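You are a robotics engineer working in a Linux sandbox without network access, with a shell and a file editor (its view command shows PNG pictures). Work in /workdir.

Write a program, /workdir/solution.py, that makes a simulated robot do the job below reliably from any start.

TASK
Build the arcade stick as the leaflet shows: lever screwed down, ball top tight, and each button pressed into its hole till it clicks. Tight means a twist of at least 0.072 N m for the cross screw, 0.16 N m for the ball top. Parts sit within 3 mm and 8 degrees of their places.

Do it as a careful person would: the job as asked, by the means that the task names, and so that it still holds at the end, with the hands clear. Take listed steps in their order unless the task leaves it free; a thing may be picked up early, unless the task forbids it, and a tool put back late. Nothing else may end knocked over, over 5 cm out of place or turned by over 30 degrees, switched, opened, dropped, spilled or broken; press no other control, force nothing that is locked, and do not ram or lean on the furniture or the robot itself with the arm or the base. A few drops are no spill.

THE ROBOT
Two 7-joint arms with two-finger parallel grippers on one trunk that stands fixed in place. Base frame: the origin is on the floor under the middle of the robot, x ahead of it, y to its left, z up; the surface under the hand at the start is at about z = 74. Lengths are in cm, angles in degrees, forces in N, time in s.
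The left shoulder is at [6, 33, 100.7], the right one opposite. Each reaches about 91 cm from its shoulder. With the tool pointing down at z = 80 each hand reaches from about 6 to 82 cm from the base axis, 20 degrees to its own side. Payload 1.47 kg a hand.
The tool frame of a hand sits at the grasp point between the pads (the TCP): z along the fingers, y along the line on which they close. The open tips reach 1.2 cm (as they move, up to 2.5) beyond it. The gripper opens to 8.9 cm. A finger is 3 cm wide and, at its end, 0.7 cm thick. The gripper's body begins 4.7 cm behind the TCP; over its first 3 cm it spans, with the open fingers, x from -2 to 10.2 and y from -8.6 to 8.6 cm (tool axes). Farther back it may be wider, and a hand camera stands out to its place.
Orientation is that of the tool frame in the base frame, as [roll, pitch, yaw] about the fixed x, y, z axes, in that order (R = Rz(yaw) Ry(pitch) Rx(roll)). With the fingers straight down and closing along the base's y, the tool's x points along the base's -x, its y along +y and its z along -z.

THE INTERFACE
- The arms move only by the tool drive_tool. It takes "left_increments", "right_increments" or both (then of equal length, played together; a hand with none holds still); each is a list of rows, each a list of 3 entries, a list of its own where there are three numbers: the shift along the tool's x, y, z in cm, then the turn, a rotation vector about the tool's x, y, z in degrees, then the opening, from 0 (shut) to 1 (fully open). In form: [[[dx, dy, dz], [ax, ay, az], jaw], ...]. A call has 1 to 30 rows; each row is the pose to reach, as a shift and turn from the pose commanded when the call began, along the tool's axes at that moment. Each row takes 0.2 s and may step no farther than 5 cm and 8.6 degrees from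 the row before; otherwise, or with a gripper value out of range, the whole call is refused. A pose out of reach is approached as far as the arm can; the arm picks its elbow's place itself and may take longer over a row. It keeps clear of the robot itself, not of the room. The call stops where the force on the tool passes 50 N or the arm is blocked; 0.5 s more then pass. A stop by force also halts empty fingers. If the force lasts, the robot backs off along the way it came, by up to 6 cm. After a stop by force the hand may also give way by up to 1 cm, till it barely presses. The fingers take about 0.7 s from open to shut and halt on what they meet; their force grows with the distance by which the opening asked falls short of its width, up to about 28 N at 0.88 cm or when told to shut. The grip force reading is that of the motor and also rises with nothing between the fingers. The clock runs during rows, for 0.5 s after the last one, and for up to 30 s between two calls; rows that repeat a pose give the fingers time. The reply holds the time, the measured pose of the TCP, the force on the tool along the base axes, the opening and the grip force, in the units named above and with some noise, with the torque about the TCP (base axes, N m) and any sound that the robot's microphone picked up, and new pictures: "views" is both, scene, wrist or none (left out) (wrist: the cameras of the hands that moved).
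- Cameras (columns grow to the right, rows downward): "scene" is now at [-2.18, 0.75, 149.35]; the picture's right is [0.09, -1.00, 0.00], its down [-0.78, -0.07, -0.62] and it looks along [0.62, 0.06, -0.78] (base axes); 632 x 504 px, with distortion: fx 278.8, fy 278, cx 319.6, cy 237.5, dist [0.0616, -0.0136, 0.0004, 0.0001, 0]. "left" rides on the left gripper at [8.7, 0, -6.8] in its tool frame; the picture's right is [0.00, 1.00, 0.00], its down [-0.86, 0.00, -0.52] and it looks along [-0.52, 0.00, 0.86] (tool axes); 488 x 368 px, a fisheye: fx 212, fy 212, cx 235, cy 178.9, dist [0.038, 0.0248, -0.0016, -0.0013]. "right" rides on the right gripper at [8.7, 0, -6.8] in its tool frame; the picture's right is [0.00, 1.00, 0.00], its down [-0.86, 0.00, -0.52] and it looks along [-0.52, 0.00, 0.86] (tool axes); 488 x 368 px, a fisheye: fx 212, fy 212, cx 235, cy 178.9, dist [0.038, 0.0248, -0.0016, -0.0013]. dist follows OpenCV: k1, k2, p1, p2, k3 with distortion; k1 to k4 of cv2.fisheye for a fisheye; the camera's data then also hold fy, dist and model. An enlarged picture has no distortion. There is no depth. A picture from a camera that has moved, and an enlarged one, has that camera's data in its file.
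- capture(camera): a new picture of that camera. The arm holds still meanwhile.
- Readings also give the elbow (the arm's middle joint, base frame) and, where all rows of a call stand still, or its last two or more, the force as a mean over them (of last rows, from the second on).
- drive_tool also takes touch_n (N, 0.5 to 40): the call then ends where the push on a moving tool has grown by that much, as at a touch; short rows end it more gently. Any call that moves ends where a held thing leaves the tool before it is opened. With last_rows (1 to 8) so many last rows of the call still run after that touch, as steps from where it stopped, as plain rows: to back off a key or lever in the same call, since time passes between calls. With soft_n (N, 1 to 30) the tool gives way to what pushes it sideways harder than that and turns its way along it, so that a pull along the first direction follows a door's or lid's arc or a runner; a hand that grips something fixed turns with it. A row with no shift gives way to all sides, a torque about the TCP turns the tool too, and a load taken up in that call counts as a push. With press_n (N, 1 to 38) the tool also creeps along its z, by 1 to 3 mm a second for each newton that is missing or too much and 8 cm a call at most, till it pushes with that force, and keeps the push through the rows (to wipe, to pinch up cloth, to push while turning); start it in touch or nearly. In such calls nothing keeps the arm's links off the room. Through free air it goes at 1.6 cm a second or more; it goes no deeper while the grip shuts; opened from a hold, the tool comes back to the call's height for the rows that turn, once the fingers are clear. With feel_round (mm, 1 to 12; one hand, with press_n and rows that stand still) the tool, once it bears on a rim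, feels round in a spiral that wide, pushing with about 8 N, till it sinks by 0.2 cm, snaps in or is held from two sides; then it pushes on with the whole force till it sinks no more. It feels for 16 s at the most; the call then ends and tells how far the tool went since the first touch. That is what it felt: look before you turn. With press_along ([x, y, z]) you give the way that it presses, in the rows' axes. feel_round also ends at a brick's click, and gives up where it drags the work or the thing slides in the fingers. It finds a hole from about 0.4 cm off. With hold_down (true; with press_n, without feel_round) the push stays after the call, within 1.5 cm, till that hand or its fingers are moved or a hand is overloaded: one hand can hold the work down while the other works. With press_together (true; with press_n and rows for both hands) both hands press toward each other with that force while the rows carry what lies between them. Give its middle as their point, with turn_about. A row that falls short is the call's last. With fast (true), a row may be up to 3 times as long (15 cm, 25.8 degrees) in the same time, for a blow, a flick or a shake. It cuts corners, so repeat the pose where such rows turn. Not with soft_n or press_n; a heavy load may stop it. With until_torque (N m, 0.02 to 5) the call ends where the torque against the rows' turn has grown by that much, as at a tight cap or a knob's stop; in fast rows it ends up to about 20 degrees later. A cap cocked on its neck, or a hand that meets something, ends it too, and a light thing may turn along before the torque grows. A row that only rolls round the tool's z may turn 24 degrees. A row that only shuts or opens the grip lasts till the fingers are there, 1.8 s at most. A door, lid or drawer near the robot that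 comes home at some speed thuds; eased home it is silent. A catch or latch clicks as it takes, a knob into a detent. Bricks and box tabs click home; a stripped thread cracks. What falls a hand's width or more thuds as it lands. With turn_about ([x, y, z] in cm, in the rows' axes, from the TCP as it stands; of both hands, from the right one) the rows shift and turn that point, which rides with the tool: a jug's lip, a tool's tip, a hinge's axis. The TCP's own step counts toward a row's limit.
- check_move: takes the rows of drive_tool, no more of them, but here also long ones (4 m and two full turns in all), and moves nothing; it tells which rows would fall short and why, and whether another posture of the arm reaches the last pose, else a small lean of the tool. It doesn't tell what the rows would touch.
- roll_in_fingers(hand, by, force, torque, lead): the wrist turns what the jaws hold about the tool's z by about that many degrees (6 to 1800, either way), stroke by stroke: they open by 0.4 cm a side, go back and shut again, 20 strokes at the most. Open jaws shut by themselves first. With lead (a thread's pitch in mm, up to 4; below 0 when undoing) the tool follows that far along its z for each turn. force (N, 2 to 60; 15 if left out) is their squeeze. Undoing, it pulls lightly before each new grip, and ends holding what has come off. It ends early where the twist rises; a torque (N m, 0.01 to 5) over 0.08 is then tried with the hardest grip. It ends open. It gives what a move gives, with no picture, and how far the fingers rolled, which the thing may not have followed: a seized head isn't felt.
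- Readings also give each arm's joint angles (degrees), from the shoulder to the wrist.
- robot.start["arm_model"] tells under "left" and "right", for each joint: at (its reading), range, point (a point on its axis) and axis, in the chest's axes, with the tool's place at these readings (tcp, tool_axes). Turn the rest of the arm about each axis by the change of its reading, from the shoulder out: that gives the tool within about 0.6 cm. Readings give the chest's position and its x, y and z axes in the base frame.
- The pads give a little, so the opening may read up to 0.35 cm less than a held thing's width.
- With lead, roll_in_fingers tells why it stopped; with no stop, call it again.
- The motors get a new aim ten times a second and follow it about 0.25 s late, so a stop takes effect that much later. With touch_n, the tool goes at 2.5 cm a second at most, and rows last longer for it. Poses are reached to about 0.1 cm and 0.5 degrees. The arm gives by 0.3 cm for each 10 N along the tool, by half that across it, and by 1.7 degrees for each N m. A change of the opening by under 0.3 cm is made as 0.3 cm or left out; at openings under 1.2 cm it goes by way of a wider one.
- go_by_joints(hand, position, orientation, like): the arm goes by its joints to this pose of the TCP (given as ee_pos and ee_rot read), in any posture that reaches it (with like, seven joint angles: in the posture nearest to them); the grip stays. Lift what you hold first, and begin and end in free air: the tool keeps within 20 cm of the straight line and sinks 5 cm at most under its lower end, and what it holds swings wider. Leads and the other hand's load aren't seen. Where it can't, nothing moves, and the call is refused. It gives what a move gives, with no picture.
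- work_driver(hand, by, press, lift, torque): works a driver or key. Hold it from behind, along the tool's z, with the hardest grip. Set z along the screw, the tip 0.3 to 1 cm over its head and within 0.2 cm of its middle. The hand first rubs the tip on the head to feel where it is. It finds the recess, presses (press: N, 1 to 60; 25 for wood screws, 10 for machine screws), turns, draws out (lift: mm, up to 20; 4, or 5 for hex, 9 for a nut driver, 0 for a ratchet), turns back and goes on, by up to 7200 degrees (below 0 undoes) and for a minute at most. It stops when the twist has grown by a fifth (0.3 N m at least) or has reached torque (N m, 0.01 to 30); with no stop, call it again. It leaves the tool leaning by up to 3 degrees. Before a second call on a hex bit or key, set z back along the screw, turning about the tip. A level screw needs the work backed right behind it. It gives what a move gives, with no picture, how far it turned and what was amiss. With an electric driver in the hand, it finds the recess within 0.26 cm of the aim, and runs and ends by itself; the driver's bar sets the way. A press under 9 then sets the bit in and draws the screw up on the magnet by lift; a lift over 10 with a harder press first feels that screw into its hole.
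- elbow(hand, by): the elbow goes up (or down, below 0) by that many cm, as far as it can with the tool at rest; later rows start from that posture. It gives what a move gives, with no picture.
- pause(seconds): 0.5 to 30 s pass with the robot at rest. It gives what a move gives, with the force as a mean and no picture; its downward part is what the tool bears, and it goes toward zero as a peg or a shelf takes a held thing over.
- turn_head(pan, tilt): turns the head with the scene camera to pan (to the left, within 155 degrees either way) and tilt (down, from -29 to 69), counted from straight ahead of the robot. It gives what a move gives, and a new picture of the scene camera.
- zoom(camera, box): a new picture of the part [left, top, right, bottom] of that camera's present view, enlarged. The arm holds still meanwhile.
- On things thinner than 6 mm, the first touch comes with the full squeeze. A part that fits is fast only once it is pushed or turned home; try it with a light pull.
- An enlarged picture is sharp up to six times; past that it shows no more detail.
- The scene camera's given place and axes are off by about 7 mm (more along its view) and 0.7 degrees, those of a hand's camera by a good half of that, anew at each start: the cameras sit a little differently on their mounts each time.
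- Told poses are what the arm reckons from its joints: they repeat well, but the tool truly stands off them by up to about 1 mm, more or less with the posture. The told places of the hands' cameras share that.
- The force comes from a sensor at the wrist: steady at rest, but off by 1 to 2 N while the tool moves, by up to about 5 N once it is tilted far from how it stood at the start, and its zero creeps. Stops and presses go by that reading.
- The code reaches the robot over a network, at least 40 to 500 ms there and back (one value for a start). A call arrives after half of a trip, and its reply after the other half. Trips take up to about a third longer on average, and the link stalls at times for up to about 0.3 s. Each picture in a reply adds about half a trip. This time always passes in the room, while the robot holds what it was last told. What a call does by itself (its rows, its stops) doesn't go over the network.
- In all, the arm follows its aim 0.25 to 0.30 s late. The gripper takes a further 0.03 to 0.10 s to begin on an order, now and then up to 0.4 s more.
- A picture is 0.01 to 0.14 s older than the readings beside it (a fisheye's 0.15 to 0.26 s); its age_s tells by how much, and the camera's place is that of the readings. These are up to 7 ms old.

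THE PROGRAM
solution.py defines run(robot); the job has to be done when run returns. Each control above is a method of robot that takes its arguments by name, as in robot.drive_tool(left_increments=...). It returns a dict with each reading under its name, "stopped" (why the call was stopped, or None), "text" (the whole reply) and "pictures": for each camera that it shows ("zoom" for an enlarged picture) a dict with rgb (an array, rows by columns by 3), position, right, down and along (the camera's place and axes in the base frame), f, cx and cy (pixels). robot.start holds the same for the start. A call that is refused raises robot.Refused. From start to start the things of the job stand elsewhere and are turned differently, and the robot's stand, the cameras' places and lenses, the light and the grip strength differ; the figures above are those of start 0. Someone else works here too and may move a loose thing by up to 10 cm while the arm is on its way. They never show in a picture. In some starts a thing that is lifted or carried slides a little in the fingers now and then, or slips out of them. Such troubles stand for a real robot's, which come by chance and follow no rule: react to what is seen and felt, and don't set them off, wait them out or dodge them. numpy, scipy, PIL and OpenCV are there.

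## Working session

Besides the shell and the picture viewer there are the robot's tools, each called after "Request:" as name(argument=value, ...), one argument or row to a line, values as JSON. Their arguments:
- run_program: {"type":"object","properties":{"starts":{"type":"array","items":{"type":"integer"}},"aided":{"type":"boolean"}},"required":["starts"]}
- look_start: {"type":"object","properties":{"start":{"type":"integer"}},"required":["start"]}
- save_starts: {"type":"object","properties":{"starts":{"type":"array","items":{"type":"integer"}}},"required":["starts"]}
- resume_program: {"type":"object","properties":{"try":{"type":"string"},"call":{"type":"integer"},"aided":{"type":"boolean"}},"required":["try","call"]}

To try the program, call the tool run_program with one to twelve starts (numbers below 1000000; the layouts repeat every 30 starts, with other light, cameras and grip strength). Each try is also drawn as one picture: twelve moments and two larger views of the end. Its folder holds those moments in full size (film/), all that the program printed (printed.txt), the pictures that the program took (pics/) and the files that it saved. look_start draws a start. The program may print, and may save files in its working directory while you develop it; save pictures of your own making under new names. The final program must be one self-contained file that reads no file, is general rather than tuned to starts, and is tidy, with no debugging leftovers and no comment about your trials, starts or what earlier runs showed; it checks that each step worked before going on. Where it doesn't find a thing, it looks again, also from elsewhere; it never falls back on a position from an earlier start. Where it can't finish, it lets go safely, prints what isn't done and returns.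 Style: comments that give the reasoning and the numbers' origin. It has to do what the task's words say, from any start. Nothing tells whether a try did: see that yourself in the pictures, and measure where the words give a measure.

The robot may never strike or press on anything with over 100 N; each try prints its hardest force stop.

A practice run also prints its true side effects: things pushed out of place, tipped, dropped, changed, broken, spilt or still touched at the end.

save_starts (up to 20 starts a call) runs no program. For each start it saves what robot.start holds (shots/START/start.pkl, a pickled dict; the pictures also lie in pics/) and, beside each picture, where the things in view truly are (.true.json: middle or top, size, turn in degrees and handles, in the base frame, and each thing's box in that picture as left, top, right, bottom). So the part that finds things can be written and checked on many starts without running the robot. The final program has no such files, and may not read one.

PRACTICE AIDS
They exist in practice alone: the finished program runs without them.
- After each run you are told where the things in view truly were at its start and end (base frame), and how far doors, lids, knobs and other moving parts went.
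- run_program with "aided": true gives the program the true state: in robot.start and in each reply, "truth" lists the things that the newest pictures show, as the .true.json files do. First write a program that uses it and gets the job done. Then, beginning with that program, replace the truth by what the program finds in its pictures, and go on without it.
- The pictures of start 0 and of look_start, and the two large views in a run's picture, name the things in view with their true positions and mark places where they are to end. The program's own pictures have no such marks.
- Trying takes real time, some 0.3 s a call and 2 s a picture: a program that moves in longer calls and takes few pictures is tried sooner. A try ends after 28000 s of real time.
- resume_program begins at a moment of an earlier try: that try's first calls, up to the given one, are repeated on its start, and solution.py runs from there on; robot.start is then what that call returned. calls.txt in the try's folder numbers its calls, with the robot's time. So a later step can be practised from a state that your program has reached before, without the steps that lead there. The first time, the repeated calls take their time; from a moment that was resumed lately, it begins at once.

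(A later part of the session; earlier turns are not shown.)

View /workdir/runs/003_start1/pics/000_scene.png

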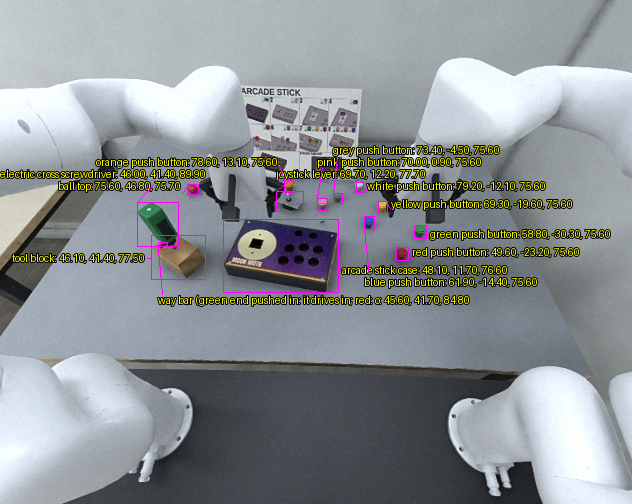

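```bash
mkdir -p /workdir/dev; cd /workdir; cat > dev/base.py <<'EOF'
import numpy as np, cv2, math, pickle
from scipy.spatial.transform import Rotation as Rot

def rpy(r): return Rot.from_euler('xyz', r, degrees=True).as_matrix()
def down(yaw=0.0):
    return Rot.from_euler('z', yaw, degrees=True).as_matrix() @ np.diag([-1.,1,-1])

class Bot:
    def __init__(s, robot):
        s.r=robot; s.last=robot.start
        s.cmd={h:(np.array(s.last[h+'_ee_pos'],float), rpy(s.last[h+'_ee_rot'])) for h in ('left','right')}
        s.jaw={h:min(1,s.last[h+'_width']/8.88) for h in ('left','right')}
    def pose(s,h): return np.array(s.last[h+'_ee_pos'],float), rpy(s.last[h+'_ee_rot'])
    def rows(s,h,p,R,jaw,step=4.0,turn=8.0,n=None):
        p0,R0=s.cmd[h]
        d=R0.T@(np.array(p,float)-p0); rv=Rot.from_matrix(R0.T@R).as_rotvec(degrees=True)
        if n is None: n=max(1,int(math.ceil(np.linalg.norm(d)/step)),int(math.ceil(np.linalg.norm(rv)/turn)))
        return [[list(d*(i+1)/n),list(rv*(i+1)/n),jaw] for i in range(n)]
    def move(s,h,p,R=None,jaw=None,step=4.0,hold=0,**kw):
        if R is None: R=s.cmd[h][1]
        if jaw is None: jaw=s.jaw[h]
        rows=s.rows(h,p,R,jaw,step)
        if len(rows)+hold>30:
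            p0,R0=s.cmd[h]
            s.move(h,(p0+np.array(p))/2,R0@Rot.from_rotvec(Rot.from_matrix(R0.T@R).as_rotvec()/2).as_matrix(),jaw,step,**kw)
            return s.move(h,p,R,jaw,step,hold,**kw)
        rows+= [rows[-1]]*hold
        s.last=s.r.drive_tool(**{h+'_increments':rows},**kw)
        s.jaw[h]=jaw
        s.cmd[h]=(np.array(p,float),R)
        if s.last['stopped'] or np.linalg.norm(s.pose(h)[0]-p)>0.5:
            print('STOP',h,s.last['stopped'],'want',np.round(p,2),'at',s.last[h+'_ee_pos'])
            s.cmd[h]=s.pose(h)
        return s.last
EOF
cat dev/base.py > solution.py; cat >> solution.py <<'EOF'
def run(robot):
    b=Bot(robot)
    b.move('left',[35,45,105],down(0))
    r=b.move('right',[35,-45,105],down(0),views='scene')
    print(r['text'])
    r=robot.zoom(camera='scene',box=[230,70,380,190])
    print(r['text'], {k:(v if k!='rgb' else v.shape) for k,v in r['pictures']['zoom'].items()})
    r=robot.zoom(camera='scene',box=[235,80,310,140])
    r=robot.zoom(camera='scene',box=[295,80,370,140])
    r=robot.zoom(camera='scene',box=[235,125,310,185])
    r=robot.zoom(camera='scene',box=[295,125,370,185])
    r=robot.zoom(camera='scene',box=[120,150,340,310])
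EOF
```

```text
(no output)
```

Request:
run_program(
  starts=[1],
  aided=true,
)

```text
start 1: the program ran to its end; ended at 6 s after 8 calls; force stops 0; side effects: none; picture: runs/004_start1/film.png
truly, at the start (base frame, cm): arcade stick case middle [48.1, 11.7, 76.6], turned -100.0 degrees; joystick lever middle [69.7, 12.2, 77.7], turned 155.0 degrees; dust washer middle [77.9, 33.6, 76.9], turned -77.0 degrees; ball top middle [75.6, 46.8, 75.7], turned -118.0 degrees; pink push button middle [70.0, 0.9, 75.6], turned 74.0 degrees; white push button middle [79.2, -12.1, 75.6], turned -159.0 degrees; green push button middle [58.8, -30.3, 75.6], turned 168.0 degrees; blue push button middle [61.9, -14.4, 75.6], turned 21.0 degrees; red push button middle [49.6, -23.2, 75.6], turned 162.0 degrees; grey push button middle [73.4, -4.5, 75.6], turned 170.0 degrees; orange push button middle [78.6, 13.1, 75.6], turned -114.0 degrees; yellow push button middle [69.3, -19.6, 75.6], turned 121.0 degrees; electric cross screwdriver middle [46.0, 41.4, 89.9], turned -122.0 degrees; way bar (green end pushed in: it drives in; red: o middle [45.6, 41.7, 84.8], slid to 0.5 (shut -0.5, open 0.5); electric cross screwdriver shaft middle [46.1, 41.4, 79.5], turned to -0.0 degrees (shut 0.0, open 360.0); tool block middle [46.1, 41.4, 77.5], turned -122.0 degrees
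truly, at the end (base frame, cm): arcade stick case middle [48.1, 11.7, 76.6], turned -100.0 degrees; joystick lever middle [69.7, 12.2, 77.7], turned 155.0 degrees; dust washer middle [77.9, 33.6, 76.9], turned -77.0 degrees; cross screw middle [62.9, 0.7, 74.3], turned 170.0 degrees; cross screw middle [63.6, 26.7, 74.3], turned 62.0 degrees; ball top middle [75.6, 46.8, 75.7], turned -118.0 degrees; pink push button middle [70.0, 0.9, 75.6], turned 74.0 degrees; white push button middle [79.2, -12.1, 75.6], turned -159.0 degrees; green push button middle [58.8, -30.3, 75.6], turned 168.0 degrees; blue push button middle [61.9, -14.4, 75.6], turned 21.0 degrees; red push button middle [49.6, -23.2, 75.6], turned 162.0 degrees; grey push button middle [73.4, -4.5, 75.6], turned 170.0 degrees; orange push button middle [78.6, 13.1, 75.6], turned -114.0 degrees; yellow push button middle [69.3, -19.6, 75.6], turned 121.0 degrees; electric cross screwdriver middle [46.0, 41.4, 89.9], turned -122.0 degrees; way bar (green end pushed in: it drives in; red: o middle [45.6, 41.7, 84.8], slid to 0.5 (shut -0.5, open 0.5)
truly, parts that move: way bar (green end pushed in: it drives in; red: o slides from -5 (shut) to 5 (open) mm: 5 at the start, 5 to 5 on the way, 5 at the end; electric cross screwdriver shaft turns from 0 (shut) to 360 (open) degrees: -0 at the start, -0 to -0 on the way, -0 at the end
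clock: 4.5
left_ee_pos: [35.01, 45.04, 104.96]
left_ee_rot: [-180.0, 0.0, -180.0]
left_force: [0.1, -0.1, 0.1]
left_wrist_torque: [0.01, 0.02, 0.0]
left_width: 8.88
left_finger_force: 0.0
left_joint angles: [38.1, -48.3, -40.7, 131.0, -29.1, 89.5, -171.4]
left_elbow: [-6.97, 47.5, 123.19]
right_ee_pos: [34.95, -45.01, 104.96]
right_ee_rot: [179.8, 0.0, -180.0]
right_force: [-0.6, -0.2, 0.2]
right_wrist_torque: [0.03, -0.09, 0.0]
right_width: 8.88
right_finger_force: 0.1
right_joint angles: [54.3, -60.5, -45.8, 129.3, -39.0, 98.9, -159.8]
right_elbow: [-4.81, -54.39, 118.29]
right joints allow a turn about the tool's z of: [360.0, -50.0]
chest position: [0.01, 0.02, 100.7]
chest axes: [[1.0, -0.0001, -0.0001], [0.0001, 1.0, -0.0001], [0.0001, 0.0001, 1.0]]
head pan, tilt: [2.4, 51.7]
4.24 times; it has an f, cx and cy of its own {'position': array([ -2.16,   0.33, 149.35]), 'right': array([ 0.0409, -0.9992,  0.    ]), 'down': array([-0.7839, -0.0321, -0.6201]), 'along': array([ 0.6195,  0.0253, -0.7845]), 'f': 1257.5, 'cx': 377.0, 'cy': 702.2, 'age_s': 0.028, 'rgb': (504, 632, 3)}
```

```bash
cd /workdir; ls -R runs/004_start1; cat runs/004_start1/calls.txt
```

```text
runs/004_start1:
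calls.txt
film
film.png
pics
printed.txt
solution.py

runs/004_start1/film:
00_0s.png
01_0s.png
02_0s.png
03_4s.png
04_4s.png
05_4s.png
06_4s.png
07_4s.png
08_4s.png
09_6s.png
10_6s.png
11_6s.png

runs/004_start1/pics:
000_left.json
000_left.png
000_right.json
000_right.png
000_scene.json
000_scene.png
002_scene.json
002_scene.png
003_zoom.json
003_zoom.png
004_zoom.json
004_zoom.png
005_zoom.json
005_zoom.png
006_zoom.json
006_zoom.png
007_zoom.json
007_zoom.png
008_zoom.json
008_zoom.png
1 2.4 s drive_tool
2 4.5 s drive_tool
3 4.7 s zoom
4 4.9 s zoom
5 5.1 s zoom
6 5.3 s zoom
7 5.6 s zoom
8 5.8 s zoom
```

View /workdir/runs/004_start1/pics/003_zoom.png

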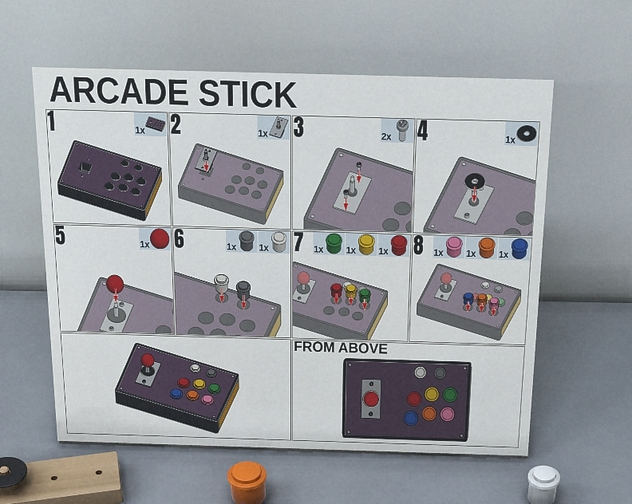

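View /workdir/runs/004_start1/pics/008_zoom.png

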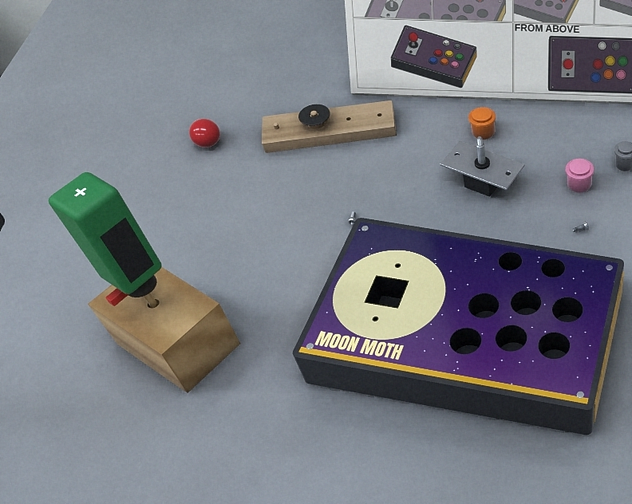

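View /workdir/runs/004_start1/film.png

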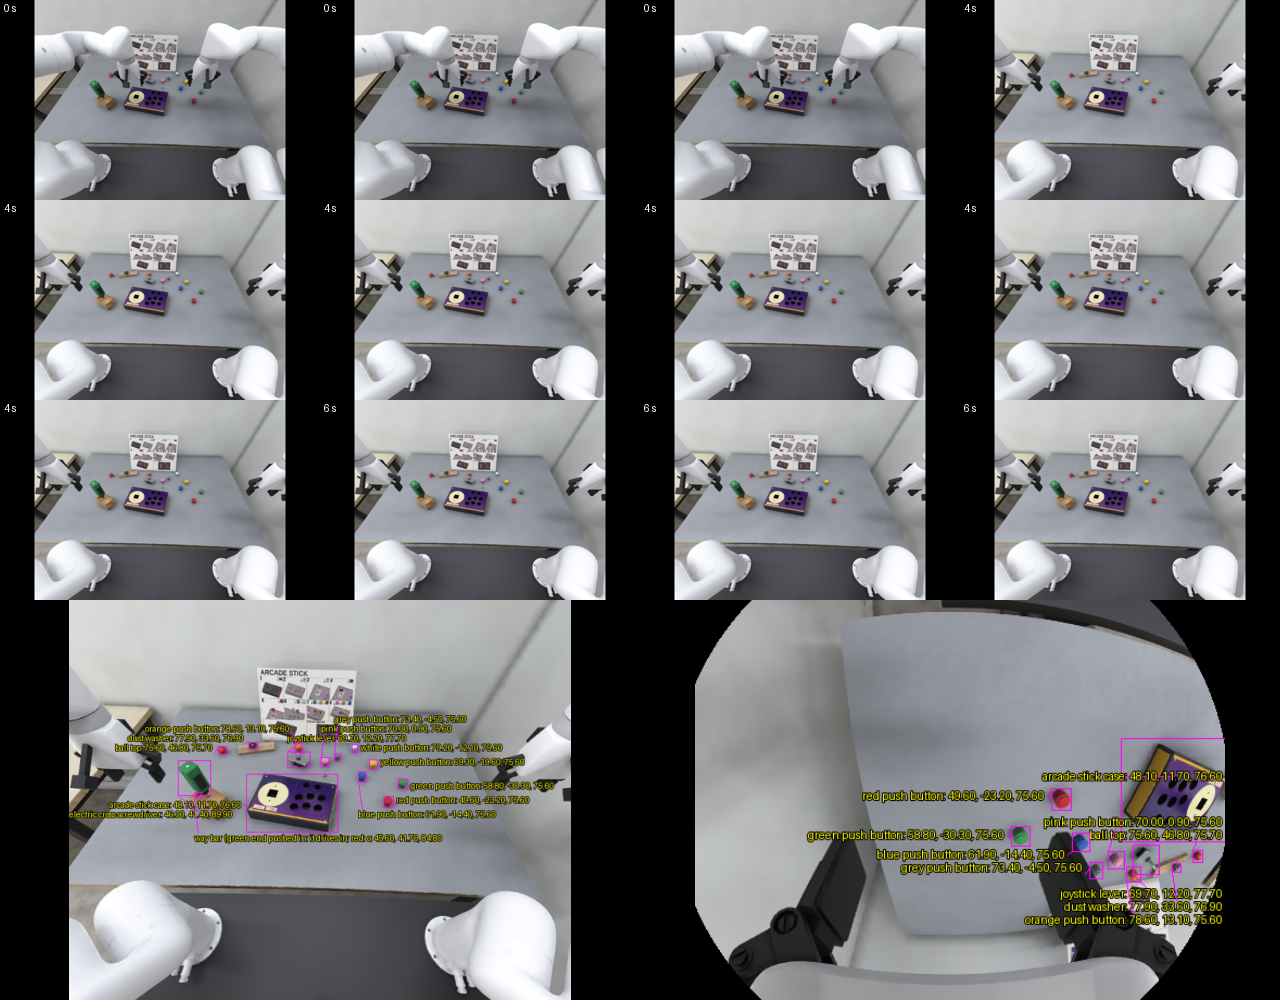

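```bash
cd /workdir; python3 -c "
import cv2, numpy as np
ims=[cv2.imread(f'runs/004_start1/pics/00{i}_zoom.png') for i in (4,5,6,7)]
print([i.shape for i in ims])
cv2.imwrite('/tmp/a.png',np.vstack([np.hstack(ims[:2]),np.hstack(ims[2:])]))
"
cat dev/base.py > solution.py; cat >> solution.py <<'EOF'
def project(pic,P):
    d=np.array(P,float)-pic['position']; x,y,z=d@pic['right'],d@pic['down'],d@pic['along']
    if pic.get('model')=='fisheye':
        r=math.hypot(x,y); th=math.atan2(r,z); k=pic['dist']
        td=th*(1+k[0]*th**2+k[1]*th**4+k[2]*th**6+k[3]*th**8)
        return np.array([pic['cx']+pic['f']*td*x/r,pic['cy']+pic['fy']*td*y/r])
    return np.array([pic['cx']+pic['f']*x/z,pic['cy']+pic['f']*y/z])
def run(robot):
    b=Bot(robot)
    b.move('right',[35,-45,105],down(0))
    def look(p,P,half,yaw=0,R=None):
        r=b.move('left',p,down(yaw) if R is None else R,views='wrist',hold=2)
        u=project(r['pictures']['left'],P)
        r=robot.zoom(camera='left',box=[u[0]-half*4/3,u[1]-half,u[0]+half*4/3,u[1]+half])
        print(r['text'], {k:(v if k!='rgb' else v.shape) for k,v in r['pictures']['zoom'].items()})
    look([66,12.2,90],[69.7,12.2,77.7],60)
    look([66,12.2,84],[69.7,12.2,77.7],90)
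    look([63,0.7,84],[62.9,.7,74.3],30)
    look([62,0.7,80],[62.9,.7,74.3],30)
    look([63.6,26.7,84],[63.6,26.7,74.3],30)
    look([74,31,84],[77.9,31,76.9],100)
    look([72,46.8,84],[75.6,46.8,75.7],45)
    look([66,1,84],[70,0.9,75.7],45)
    look([50,18,90],[49,19,79.2],90)
    look([50,5,90],[49,5,79.2],120)
    look([46,20,104],[46,41,88],90)
    b.move('left',[35,45,110],down(0))
    r=robot.zoom(camera='scene',box=[130,190,220,290])
EOF
```

```text
[(504, 632, 3), (504, 632, 3), (504, 632, 3), (504, 632, 3)]
```

View /tmp/a.png

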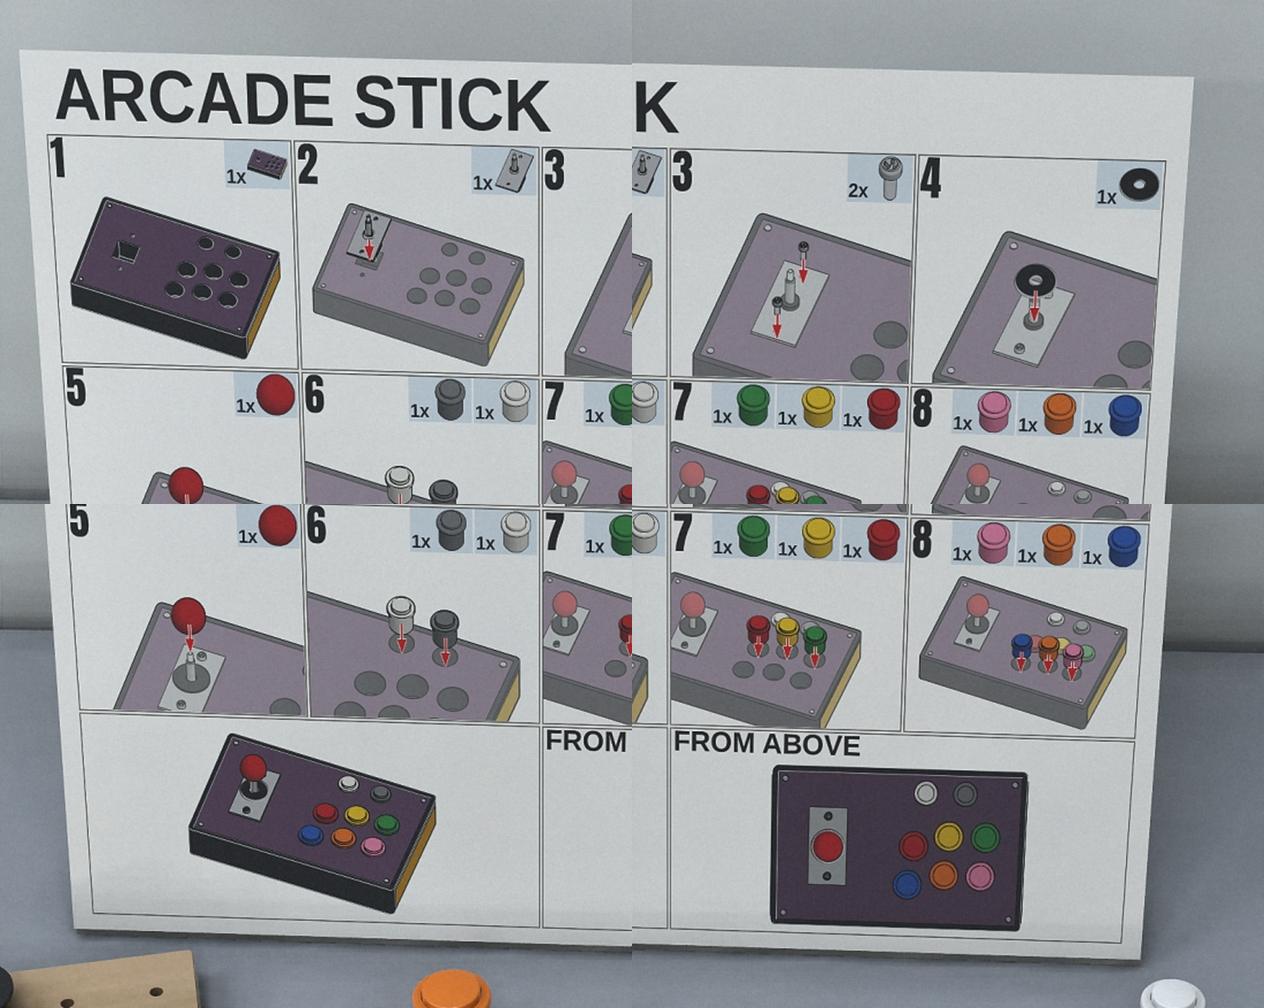

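Request:
run_program(
  starts=[1],
  aided=true,
)

```text
start 1: the program crashed; ended at 29 s after 23 calls; force stops 0; side effects: none; picture: runs/005_start1/film.png
truly, at the start (base frame, cm): arcade stick case middle [48.1, 11.7, 76.6], turned -100.0 degrees; joystick lever middle [69.7, 12.2, 77.7], turned 155.0 degrees; dust washer middle [77.9, 33.6, 76.9], turned -77.0 degrees; ball top middle [75.6, 46.8, 75.7], turned -118.0 degrees; pink push button middle [70.0, 0.9, 75.6], turned 74.0 degrees; white push button middle [79.2, -12.1, 75.6], turned -159.0 degrees; green push button middle [58.8, -30.3, 75.6], turned 168.0 degrees; blue push button middle [61.9, -14.4, 75.6], turned 21.0 degrees; red push button middle [49.6, -23.2, 75.6], turned 162.0 degrees; grey push button middle [73.4, -4.5, 75.6], turned 170.0 degrees; orange push button middle [78.6, 13.1, 75.6], turned -114.0 degrees; yellow push button middle [69.3, -19.6, 75.6], turned 121.0 degrees; electric cross screwdriver middle [46.0, 41.4, 89.9], turned -122.0 degrees; way bar (green end pushed in: it drives in; red: o middle [45.6, 41.7, 84.8], slid to 0.5 (shut -0.5, open 0.5); electric cross screwdriver shaft middle [46.1, 41.4, 79.5], turned to -0.0 degrees (shut 0.0, open 360.0); tool block middle [46.1, 41.4, 77.5], turned -122.0 degrees
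truly, at the end (base frame, cm): arcade stick case middle [48.1, 11.7, 76.6], turned -100.0 degrees; joystick lever middle [69.7, 12.2, 77.7], turned 155.0 degrees; dust washer middle [77.9, 33.6, 76.9], turned -77.0 degrees; cross screw middle [62.9, 0.7, 74.3], turned 170.0 degrees; cross screw middle [63.6, 26.7, 74.3], turned 62.0 degrees; ball top middle [75.6, 46.8, 75.7], turned -118.0 degrees; pink push button middle [70.0, 0.9, 75.6], turned 74.0 degrees; white push button middle [79.2, -12.1, 75.6], turned -159.0 degrees; green push button middle [58.8, -30.3, 75.6], turned 168.0 degrees; blue push button middle [61.9, -14.4, 75.6], turned 21.0 degrees; red push button middle [49.6, -23.2, 75.6], turned 162.0 degrees; grey push button middle [73.4, -4.5, 75.6], turned 170.0 degrees; orange push button middle [78.6, 13.1, 75.6], turned -114.0 degrees; yellow push button middle [69.3, -19.6, 75.6], turned 121.0 degrees; electric cross screwdriver middle [46.0, 41.4, 89.9], turned -122.0 degrees; way bar (green end pushed in: it drives in; red: o middle [45.6, 41.7, 84.8], slid to 0.5 (shut -0.5, open 0.5)
truly, parts that move: way bar (green end pushed in: it drives in; red: o slides from -5 (shut) to 5 (open) mm: 5 at the start, 5 to 5 on the way, 5 at the end; electric cross screwdriver shaft turns from 0 (shut) to 360 (open) degrees: -0 at the start, -0 to -0 on the way, -0 at the end
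: array([55.01, 26.77, 90.89]), 'right': array([1.4e-03, 1.0e+00, 8.0e-04]), 'down': array([ 0.856 , -0.0017,  0.517 ]), 'along': array([ 0.517 ,  0.    , -0.8561]), 'f': 1263.9, 'cx': 248.5, 'cy': 328.5, 'age_s': 0.181, 'rgb': (488, 488, 3)}
1.40 times; it has an f, cx and cy of its own {'position': array([65.43, 31.05, 90.83]), 'right': array([0.0015, 1.    , 0.001 ]), 'down': array([ 0.8561, -0.0018,  0.5168]), 'along': array([ 0.5168,  0.    , -0.8561]), 'f': 296.2, 'cx': 245.3, 'cy': 165.2, 'age_s': 0.182, 'rgb': (488, 488, 3)}
3.83 times; it has an f, cx and cy of its own {'position': array([63.43, 46.92, 90.87]), 'right': array([0.0015, 1.    , 0.0012]), 'down': array([ 0.8559, -0.0019,  0.5172]), 'along': array([ 5.172e-01,  2.000e-04, -8.559e-01]), 'f': 811.8, 'cx': 249.4, 'cy': 129.0, 'age_s': 0.189, 'rgb': (488, 488, 3)}
3.82 times; it has an f, cx and cy of its own {'position': array([57.45,  1.05, 90.8 ]), 'right': array([1.e-03, 1.e+00, 7.e-04]), 'down': array([ 0.8559, -0.0012,  0.5172]), 'along': array([ 5.172e-01,  1.000e-04, -8.559e-01]), 'f': 809.5, 'cx': 251.0, 'cy': 114.8, 'age_s': 0.198, 'rgb': (488, 488, 3)}
1.66 times; it has an f, cx and cy of its own {'position': array([41.37, 18.07, 96.84]), 'right': array([1.6e-03, 1.0e+00, 9.0e-04]), 'down': array([ 0.8559, -0.0019,  0.5171]), 'along': array([ 5.171e-01, -1.000e-04, -8.559e-01]), 'f': 351.7, 'cx': 218.8, 'cy': 307.3, 'age_s': 0.198, 'rgb': (488, 488, 3)}
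1.07 times; it has an f, cx and cy of its own {'position': array([41.37,  5.01, 96.8 ]), 'right': array([9.e-04, 1.e+00, 3.e-04]), 'down': array([ 0.8559, -0.0009,  0.5172]), 'along': array([ 5.172e-01, -3.000e-04, -8.559e-01]), 'f': 225.8, 'cx': 243.8, 'cy': 294.9, 'age_s': 0.198, 'rgb': (488, 488, 3)}
Traceback (most recent call last):
  File "solution.py", line 60, in run
    look([46,20,104],[46,41,88],90)
    ~~~~^^^^^^^^^^^^^^^^^^^^^^^^^^^
  File "solution.py", line 48, in look
    r=robot.zoom(camera='left',box=[u[0]-half*4/3,u[1]-half,u[0]+half*4/3,u[1]+half])
Refused: 510.49677385939003 is not a number from 0 to 488
```

```bash
cd /workdir; cat > dev/mont.py <<'EOF'
import sys, cv2, numpy as np
def mont(files,out,cols=3,h=None,label=True):
    ims=[cv2.imread(f) if isinstance(f,str) else f for f in files]
    H=h or max(i.shape[0] for i in ims)
    if h: ims=[cv2.resize(i,(int(i.shape[1]*H/i.shape[0]),H),interpolation=cv2.INTER_AREA if i.shape[0]>H else cv2.INTER_CUBIC) for i in ims]
    W=max(i.shape[1] for i in ims)
    rows=(len(ims)+cols-1)//cols
    M=np.zeros((rows*H,cols*W,3),np.uint8)
    for k,i in enumerate(ims):
        i=i.copy()
        if label and isinstance(files[k],str): cv2.putText(i,'/'.join(files[k].split('/')[-3::2])[-28:],(3,12),0,0.4,(0,255,255),1)
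        M[k//cols*H:k//cols*H+i.shape[0],k%cols*W:k%cols*W+i.shape[1]]=i
    cv2.imwrite(out,M)
if __name__=='__main__':
    a=sys.argv[1:]
    mont(a[3:],a[0],int(a[1]),int(a[2]) or None)
EOF
ls runs/005_start1/pics/*zoom.png; python3 dev/mont.py /tmp/a.png 3 0 $(ls runs/005_start1/pics/*zoom.png | head -6);  python3 dev/mont.py /tmp/b.png 3 0 $(ls runs/005_start1/pics/*zoom.png | tail -4) runs/005_start1/pics/022_left.png runs/005_start1/pics/008_left.png
```

```text
runs/005_start1/pics/003_zoom.png
runs/005_start1/pics/006_zoom.png
runs/005_start1/pics/008_zoom.png
runs/005_start1/pics/010_zoom.png
runs/005_start1/pics/013_zoom.png
runs/005_start1/pics/015_zoom.png
runs/005_start1/pics/017_zoom.png
runs/005_start1/pics/020_zoom.png
runs/005_start1/pics/022_zoom.png
runs/005_start1/pics/024_zoom.png[ WARN:0@0.034] global loadsave.cpp:275 findDecoder imread_('runs/005_start1/pics/022_left.png'): can't open/read file: check file path/integrity
[ WARN:0@0.034] global loadsave.cpp:275 findDecoder imread_('runs/005_start1/pics/008_left.png'): can't open/read file: check file path/integrity
Traceback (most recent call last):
  File "/workdir/dev/mont.py", line 16, in <module>
    mont(a[3:],a[0],int(a[1]),int(a[2]) or None)
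    ~~~~^^^^^^^^^^^^^^^^^^^^^^^^^^^^^^^^^^^^^^^^
  File "/workdir/dev/mont.py", line 4, in mont
    H=h or max(i.shape[0] for i in ims)
           ~~~^^^^^^^^^^^^^^^^^^^^^^^^^
  File "/workdir/dev/mont.py", line 4, in <genexpr>
    H=h or max(i.shape[0] for i in ims)
               ^^^^^^^
AttributeError: 'NoneType' object has no attribute 'shape'
```

View /tmp/a.png

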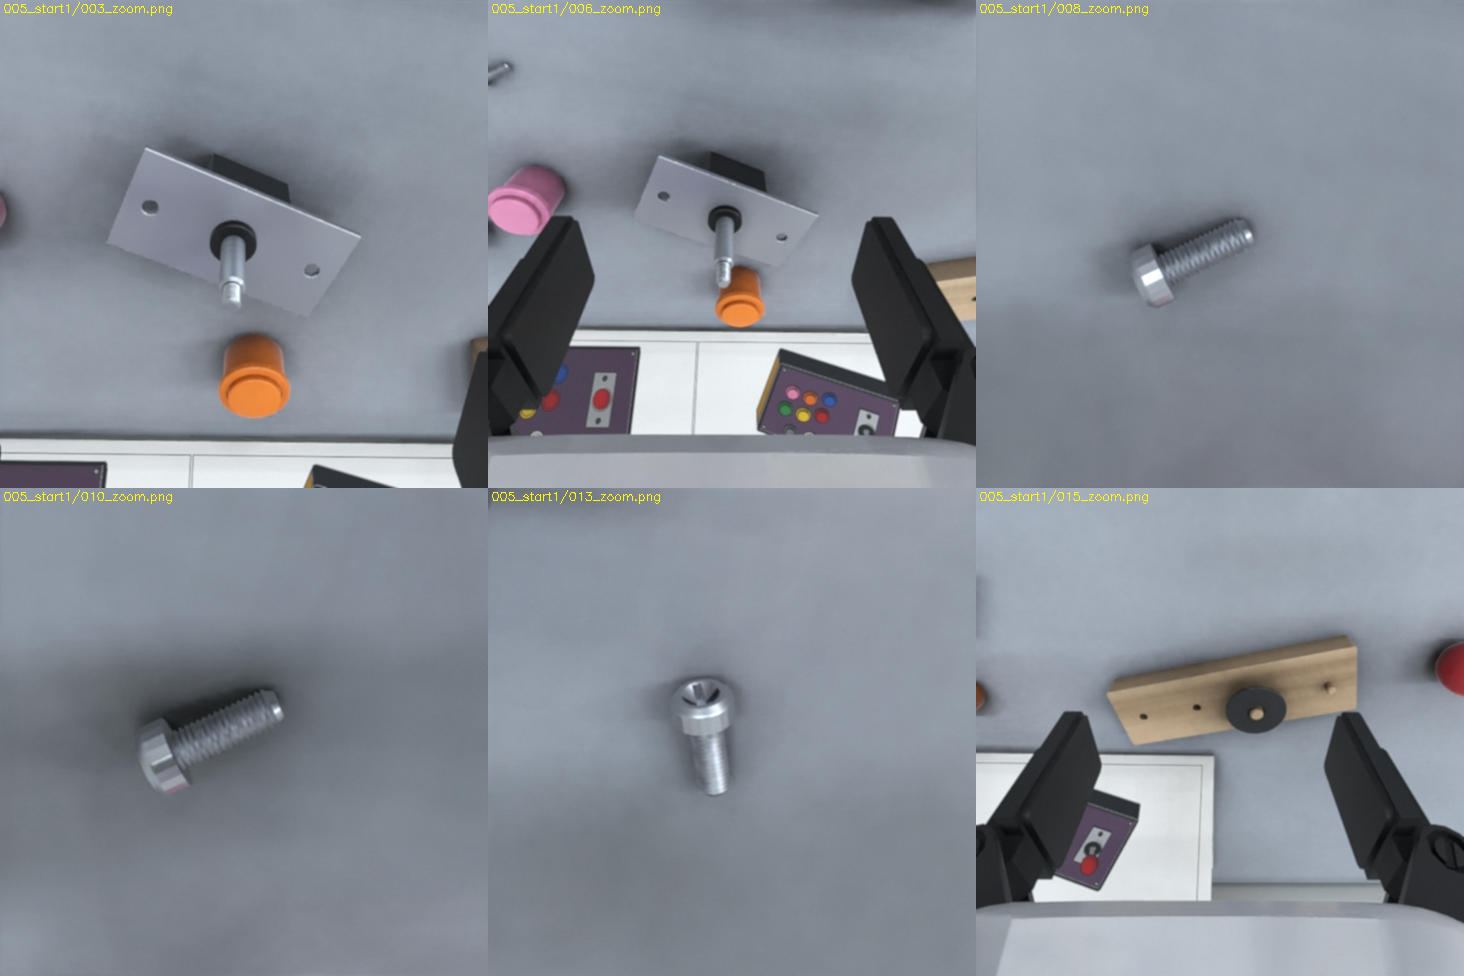

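View /tmp/b.png

```text
The path /tmp/b.png does not exist. Please provide a valid path.
```

```bash
cd /workdir; ls runs/005_start1/pics/*.png | xargs -n1 basename | tr '\n' ' '; python3 dev/mont.py /tmp/b.png 3 0 $(ls runs/005_start1/pics/*zoom.png | tail -4) $(ls runs/005_start1/pics/*left.png | tail -1) $(ls runs/005_start1/pics/*left.png | sed -n 5p); python3 -c "
import json
for i in range(30):
    T={}
    for c in ['scene','left','right']:
        t=json.load(open(f'shots/{i}/pics/000_{c}.true.json'))
        for x in t['things']: T[x['name']]=x
    print(i,[(n,x['size'],x['tilt'],x['foot_top_z']) for n,x in T.items() if n in('ball top','cross screw')], [(n,x['tilt']) for n,x in T.items() if x.get('tilt',0)>0 and n not in('ball top','cross screw')], len(T))
"
```

```text
000_left.png 000_right.png 000_scene.png 002_left.png 003_zoom.png 004_left.png 006_zoom.png 007_left.png 008_zoom.png 009_left.png 010_zoom.png 011_left.png 013_zoom.png 014_left.png 015_zoom.png 016_left.png 017_zoom.png 018_left.png 020_zoom.png 021_left.png 022_zoom.png 023_left.png 024_zoom.png 026_left.png 0 [('ball top', [3.5, 3.4, 3.4], 0, [74.0, 77.4])] [] 16
1 [('ball top', [3.5, 3.4, 3.4], 0, [74.0, 77.4])] [] 16
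2 [('ball top', [3.5, 3.4, 3.4], 0, [74.0, 77.4])] [] 16
3 [('ball top', [3.5, 3.4, 3.4], 0, [74.0, 77.4])] [] 16
4 [('ball top', [3.5, 3.4, 3.4], 0, [74.0, 77.4])] [] 16
5 [('ball top', [3.5, 3.4, 3.4], 0, [74.0, 77.4])] [] 16
6 [('ball top', [3.5, 3.4, 3.4], 0, [74.0, 77.4])] [] 16
7 [('ball top', [3.5, 3.4, 3.4], 0, [74.0, 77.4])] [] 16
8 [('ball top', [3.5, 3.4, 3.4], 0, [74.0, 77.4])] [] 16
9 [('ball top', [3.5, 3.4, 3.4], 0, [74.0, 77.4])] [] 15
10 [('ball top', [3.5, 3.4, 3.4], 157, [73.2, 78.1])] [] 14
11 [('ball top', [3.5, 3.4, 3.4], 0, [74.0, 77.4])] [] 16
12 [('ball top', [3.5, 3.4, 3.4], 0, [74.0, 77.4])] [] 16
13 [('ball top', [3.5, 3.4, 3.4], 0, [74.0, 77.4])] [] 16
14 [('cross screw', [0.9, 0.9, 1.8], 79, [73.7, 75.0]), ('ball top', [3.5, 3.4, 3.4], 0, [74.0, 77.4])] [] 16
15 [('ball top', [3.5, 3.4, 3.4], 118, [72.8, 78.4])] [] 16
16 [('ball top', [3.5, 3.4, 3.4], 0, [74.0, 77.4])] [] 16
17 [('ball top', [3.5, 3.4, 3.4], 0, [74.0, 77.4])] [] 16
18 [('cross screw', [0.9, 0.9, 1.8], 80, [73.6, 75.1]), ('ball top', [3.5, 3.4, 3.4], 0, [74.0, 77.4])] [] 16
19 [('ball top', [3.5, 3.4, 3.4], 0, [74.0, 77.4])] [] 16
20 [('ball top', [3.5, 3.4, 3.4], 0, [74.0, 77.4])] [] 16
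21 [('ball top', [3.5, 3.4, 3.4], 118, [72.9, 78.2])] [] 16
22 [('ball top', [3.5, 3.4, 3.4], 0, [74.0, 77.4])] [] 16
23 [('ball top', [3.5, 3.4, 3.4], 0, [74.0, 77.4])] [] 14
24 [('ball top', [3.5, 3.4, 3.4], 0, [74.0, 77.4])] [] 16
25 [('ball top', [3.5, 3.4, 3.4], 0, [74.0, 77.4])] [] 16
26 [('ball top', [3.5, 3.4, 3.4], 0, [74.0, 77.4])] [] 16
27 [('ball top', [3.5, 3.4, 3.4], 0, [74.0, 77.4])] [] 16
28 [('ball top', [3.5, 3.4, 3.4], 0, [74.0, 77.4])] [] 16
29 [('cross screw', [0.9, 0.9, 1.8], 80, [73.6, 75.1]), ('ball top', [3.5, 3.4, 3.4], 0, [74.0, 77.4])] [] 16
```

View /tmp/b.png

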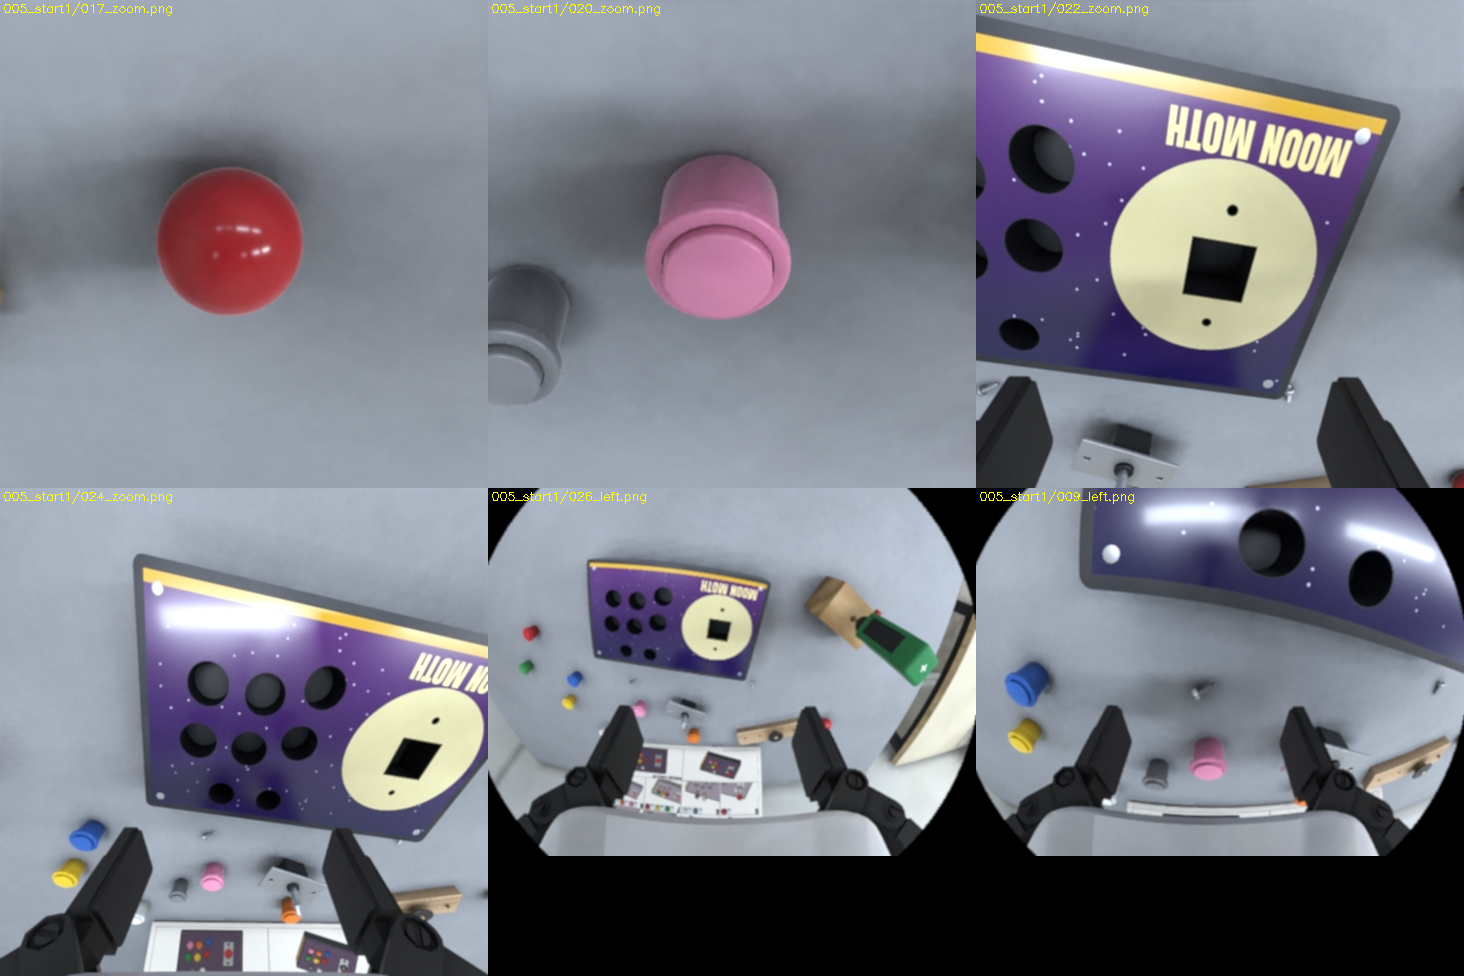

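```bash
cd /workdir; cat >> dev/base.py <<'EOF'
def project(pic,P):
    d=np.array(P,float)-pic['position']; x,y,z=d@pic['right'],d@pic['down'],d@pic['along']
    if pic.get('model')=='fisheye':
        r=math.hypot(x,y); th=math.atan2(r,z); k=pic['dist']
        td=th*(1+k[0]*th**2+k[1]*th**4+k[2]*th**6+k[3]*th**8)
        return np.array([pic['cx']+pic['f']*td*x/r,pic['cy']+pic['fy']*td*y/r])
    return np.array([pic['cx']+pic['f']*x/z,pic['cy']+pic['f']*y/z])
EOF
cat dev/base.py > solution.py; cat >> solution.py <<'EOF'
def run(robot):
    b=Bot(robot)
    b.move('left',[28,52,112],down(0))
    r=b.move('right',[28,-52,112],down(0))
    r=robot.turn_head(pan=0,tilt=48)
    out=[r]
    pic=r['pictures']['scene']
    for P,h in (([92,0,88],60),([60,35,75],70),([60,0,75],70),([60,-35,75],70)):
        u=project(pic,P)
        out.append(robot.zoom(camera='scene',box=[u[0]-h*1.25,u[1]-h,u[0]+h*1.25,u[1]+h]))
    T={}
    for r in out:
        for t in r['truth'] if isinstance(r['truth'],list) else r['truth']['things']:
            T[t['name']+(str(t['centre']) if 'screw'==t['name'][-5:] else '')]=t
    print(len(T),[ (t['centre'],t['tilt'],t['yaw']) for n,t in T.items() if n.startswith('cross')])
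    pickle.dump((out,T),open('survey.pkl','wb'))
EOF
```

```text
(no output)
```

Request:
run_program(
  starts=[0,2],
  aided=true,
)

```text
start 0: the program ran to its end; ended at 8 s after 7 calls; force stops 0; side effects: none; picture: runs/006_start0/film.png
truly, at the start (base frame, cm): arcade stick case middle [61.6, 5.7, 76.6], turned -86.0 degrees; joystick lever middle [62.6, 28.3, 77.7], turned 163.0 degrees; dust washer middle [72.0, 35.7, 76.9], turned -77.0 degrees; ball top middle [64.5, 48.1, 75.7], turned 39.0 degrees; pink push button middle [58.5, -22.4, 75.6], turned -158.0 degrees; white push button middle [49.9, -30.6, 75.6], turned 36.0 degrees; green push button middle [44.4, -28.3, 75.6], turned -104.0 degrees; blue push button middle [65.8, -30.8, 75.6], turned 95.0 degrees; red push button middle [59.2, -15.6, 75.6], turned -159.0 degrees; grey push button middle [47.9, 3.4, 75.6], turned -169.0 degrees; orange push button middle [42.8, 8.7, 75.6], turned 72.0 degrees; yellow push button middle [71.3, -28.5, 75.6], turned 162.0 degrees; electric cross screwdriver middle [51.3, 38.6, 89.9], turned -76.0 degrees; way bar (green end pushed in: it drives in; red: o middle [50.8, 38.5, 84.8], slid to 0.5 (shut -0.5, open 0.5); electric cross screwdriver shaft middle [51.4, 38.6, 79.5], turned to -0.0 degrees (shut 0.0, open 360.0); tool block middle [51.4, 38.6, 77.5], turned -76.0 degrees
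truly, at the end (base frame, cm): arcade stick case middle [61.6, 5.7, 76.6], turned -86.0 degrees; joystick lever middle [62.6, 28.3, 77.7], turned 163.0 degrees; dust washer middle [72.0, 35.7, 76.9], turned -77.0 degrees; ball top middle [64.5, 48.1, 75.7], turned 39.0 degrees; pink push button middle [58.5, -22.4, 75.6], turned -158.0 degrees; white push button middle [49.9, -30.6, 75.6], turned 36.0 degrees; green push button middle [44.4, -28.3, 75.6], turned -104.0 degrees; blue push button middle [65.8, -30.8, 75.6], turned 95.0 degrees; red push button middle [59.2, -15.6, 75.6], turned -159.0 degrees; grey push button middle [47.9, 3.4, 75.6], turned -169.0 degrees; orange push button middle [42.8, 8.7, 75.6], turned 72.0 degrees; yellow push button middle [71.3, -28.5, 75.6], turned 162.0 degrees; electric cross screwdriver middle [51.3, 38.6, 89.9], turned -76.0 degrees; way bar (green end pushed in: it drives in; red: o middle [50.8, 38.5, 84.8], slid to 0.5 (shut -0.5, open 0.5); electric cross screwdriver shaft middle [51.4, 38.6, 79.5], turned to -0.0 degrees (shut 0.0, open 360.0); tool block middle [51.4, 38.6, 77.5], turned -76.0 degrees
truly, parts that move: way bar (green end pushed in: it drives in; red: o slides from -5 (shut) to 5 (open) mm: 5 at the start, 5 to 5 on the way, 5 at the end; electric cross screwdriver shaft turns from 0 (shut) to 360 (open) degrees: -0 at the start, -0 to -0 on the way, -0 at the end
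17 [([49.5, 22.0, 74.3], 80, 135.0)]

start 2: the program ran to its end; ended at 7 s after 7 calls; force stops 0; side effects: none; picture: runs/006_start2/film.png
truly, at the start (base frame, cm): arcade stick case middle [62.3, 7.8, 76.6], turned -89.0 degrees; joystick lever middle [38.1, 21.0, 77.7], turned 82.0 degrees; dust washer middle [60.7, 35.5, 76.9], turned -92.0 degrees; ball top middle [73.8, 49.9, 75.7], turned 94.0 degrees; pink push button middle [75.8, 9.8, 75.6], turned -180.0 degrees; white push button middle [74.4, -27.1, 75.6], turned 127.0 degrees; green push button middle [40.6, -9.7, 75.6], turned 108.0 degrees; blue push button middle [53.5, -17.5, 75.6], turned 113.0 degrees; red push button middle [46.3, 10.1, 75.6], turned 86.0 degrees; grey push button middle [56.0, -31.5, 75.6], turned 68.0 degrees; orange push button middle [65.3, -16.0, 75.6], turned 163.0 degrees; yellow push button middle [56.6, -24.6, 75.6], turned 90.0 degrees; electric cross screwdriver middle [48.9, 42.9, 89.9], turned -75.0 degrees; way bar (green end pushed in: it drives in; red: o middle [48.4, 42.8, 84.8], slid to 0.5 (shut -0.5, open 0.5); electric cross screwdriver shaft middle [49.0, 42.9, 79.5], turned to -0.0 degrees (shut 0.0, open 360.0); tool block middle [49.0, 42.9, 77.5], turned -75.0 degrees
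truly, at the end (base frame, cm): arcade stick case middle [62.3, 7.8, 76.6], turned -89.0 degrees; joystick lever middle [38.1, 21.0, 77.7], turned 82.0 degrees; dust washer middle [60.7, 35.5, 76.9], turned -92.0 degrees; ball top middle [73.8, 49.9, 75.7], turned 94.0 degrees; pink push button middle [75.8, 9.8, 75.6], turned -180.0 degrees; white push button middle [74.4, -27.1, 75.6], turned 127.0 degrees; green push button middle [40.6, -9.7, 75.6], turned 108.0 degrees; blue push button middle [53.5, -17.5, 75.6], turned 113.0 degrees; red push button middle [46.3, 10.1, 75.6], turned 86.0 degrees; grey push button middle [56.0, -31.5, 75.6], turned 68.0 degrees; orange push button middle [65.3, -16.0, 75.6], turned 163.0 degrees; yellow push button middle [56.6, -24.6, 75.6], turned 90.0 degrees; electric cross screwdriver middle [48.9, 42.9, 89.9], turned -75.0 degrees; way bar (green end pushed in: it drives in; red: o middle [48.4, 42.8, 84.8], slid to 0.5 (shut -0.5, open 0.5); electric cross screwdriver shaft middle [49.0, 42.9, 79.5], turned to -0.0 degrees (shut 0.0, open 360.0); tool block middle [49.0, 42.9, 77.5], turned -75.0 degrees
truly, parts that move: way bar (green end pushed in: it drives in; red: o slides from -5 (shut) to 5 (open) mm: 5 at the start, 5 to 5 on the way, 5 at the end; electric cross screwdriver shaft turns from 0 (shut) to 360 (open) degrees: -0 at the start, -0 to -0 on the way, -0 at the end
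18 [([71.8, 30.7, 74.3], 80, 98.0), ([54.9, 26.9, 74.4], 79, 155.0)]
```

```bash
cd /workdir; ls runs/006_start0 runs/006_start0/pics; python3 dev/mont.py /tmp/a.png 3 400 runs/006_start0/pics/003_scene.png $(ls runs/006_start0/pics/*zoom.png | head -2) runs/006_start2/pics/003_scene.png $(ls runs/006_start2/pics/*zoom.png | head -2)
```

```text
runs/006_start0:
calls.txt
film
film.png
pics
printed.txt
solution.py
survey.pkl

runs/006_start0/pics:
000_left.json
000_left.png
000_right.json
000_right.png
000_scene.json
000_scene.png
004_scene.json
004_scene.png
005_zoom.json
005_zoom.png
006_zoom.json
006_zoom.png
007_zoom.json
007_zoom.png
008_zoom.json
008_zoom.png[ WARN:0@0.010] global loadsave.cpp:275 findDecoder imread_('runs/006_start0/pics/003_scene.png'): can't open/read file: check file path/integrity
[ WARN:0@0.032] global loadsave.cpp:275 findDecoder imread_('runs/006_start2/pics/003_scene.png'): can't open/read file: check file path/integrity
Traceback (most recent call last):
  File "/workdir/dev/mont.py", line 16, in <module>
    mont(a[3:],a[0],int(a[1]),int(a[2]) or None)
    ~~~~^^^^^^^^^^^^^^^^^^^^^^^^^^^^^^^^^^^^^^^^
  File "/workdir/dev/mont.py", line 5, in mont
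    if h: ims=[cv2.resize(i,(int(i.shape[1]*H/i.shape[0]),H),interpolation=cv2.INTER_AREA if i.shape[0]>H else cv2.INTER_CUBIC) for i in ims]
                                 ^^^^^^^
AttributeError: 'NoneType' object has no attribute 'shape'
```

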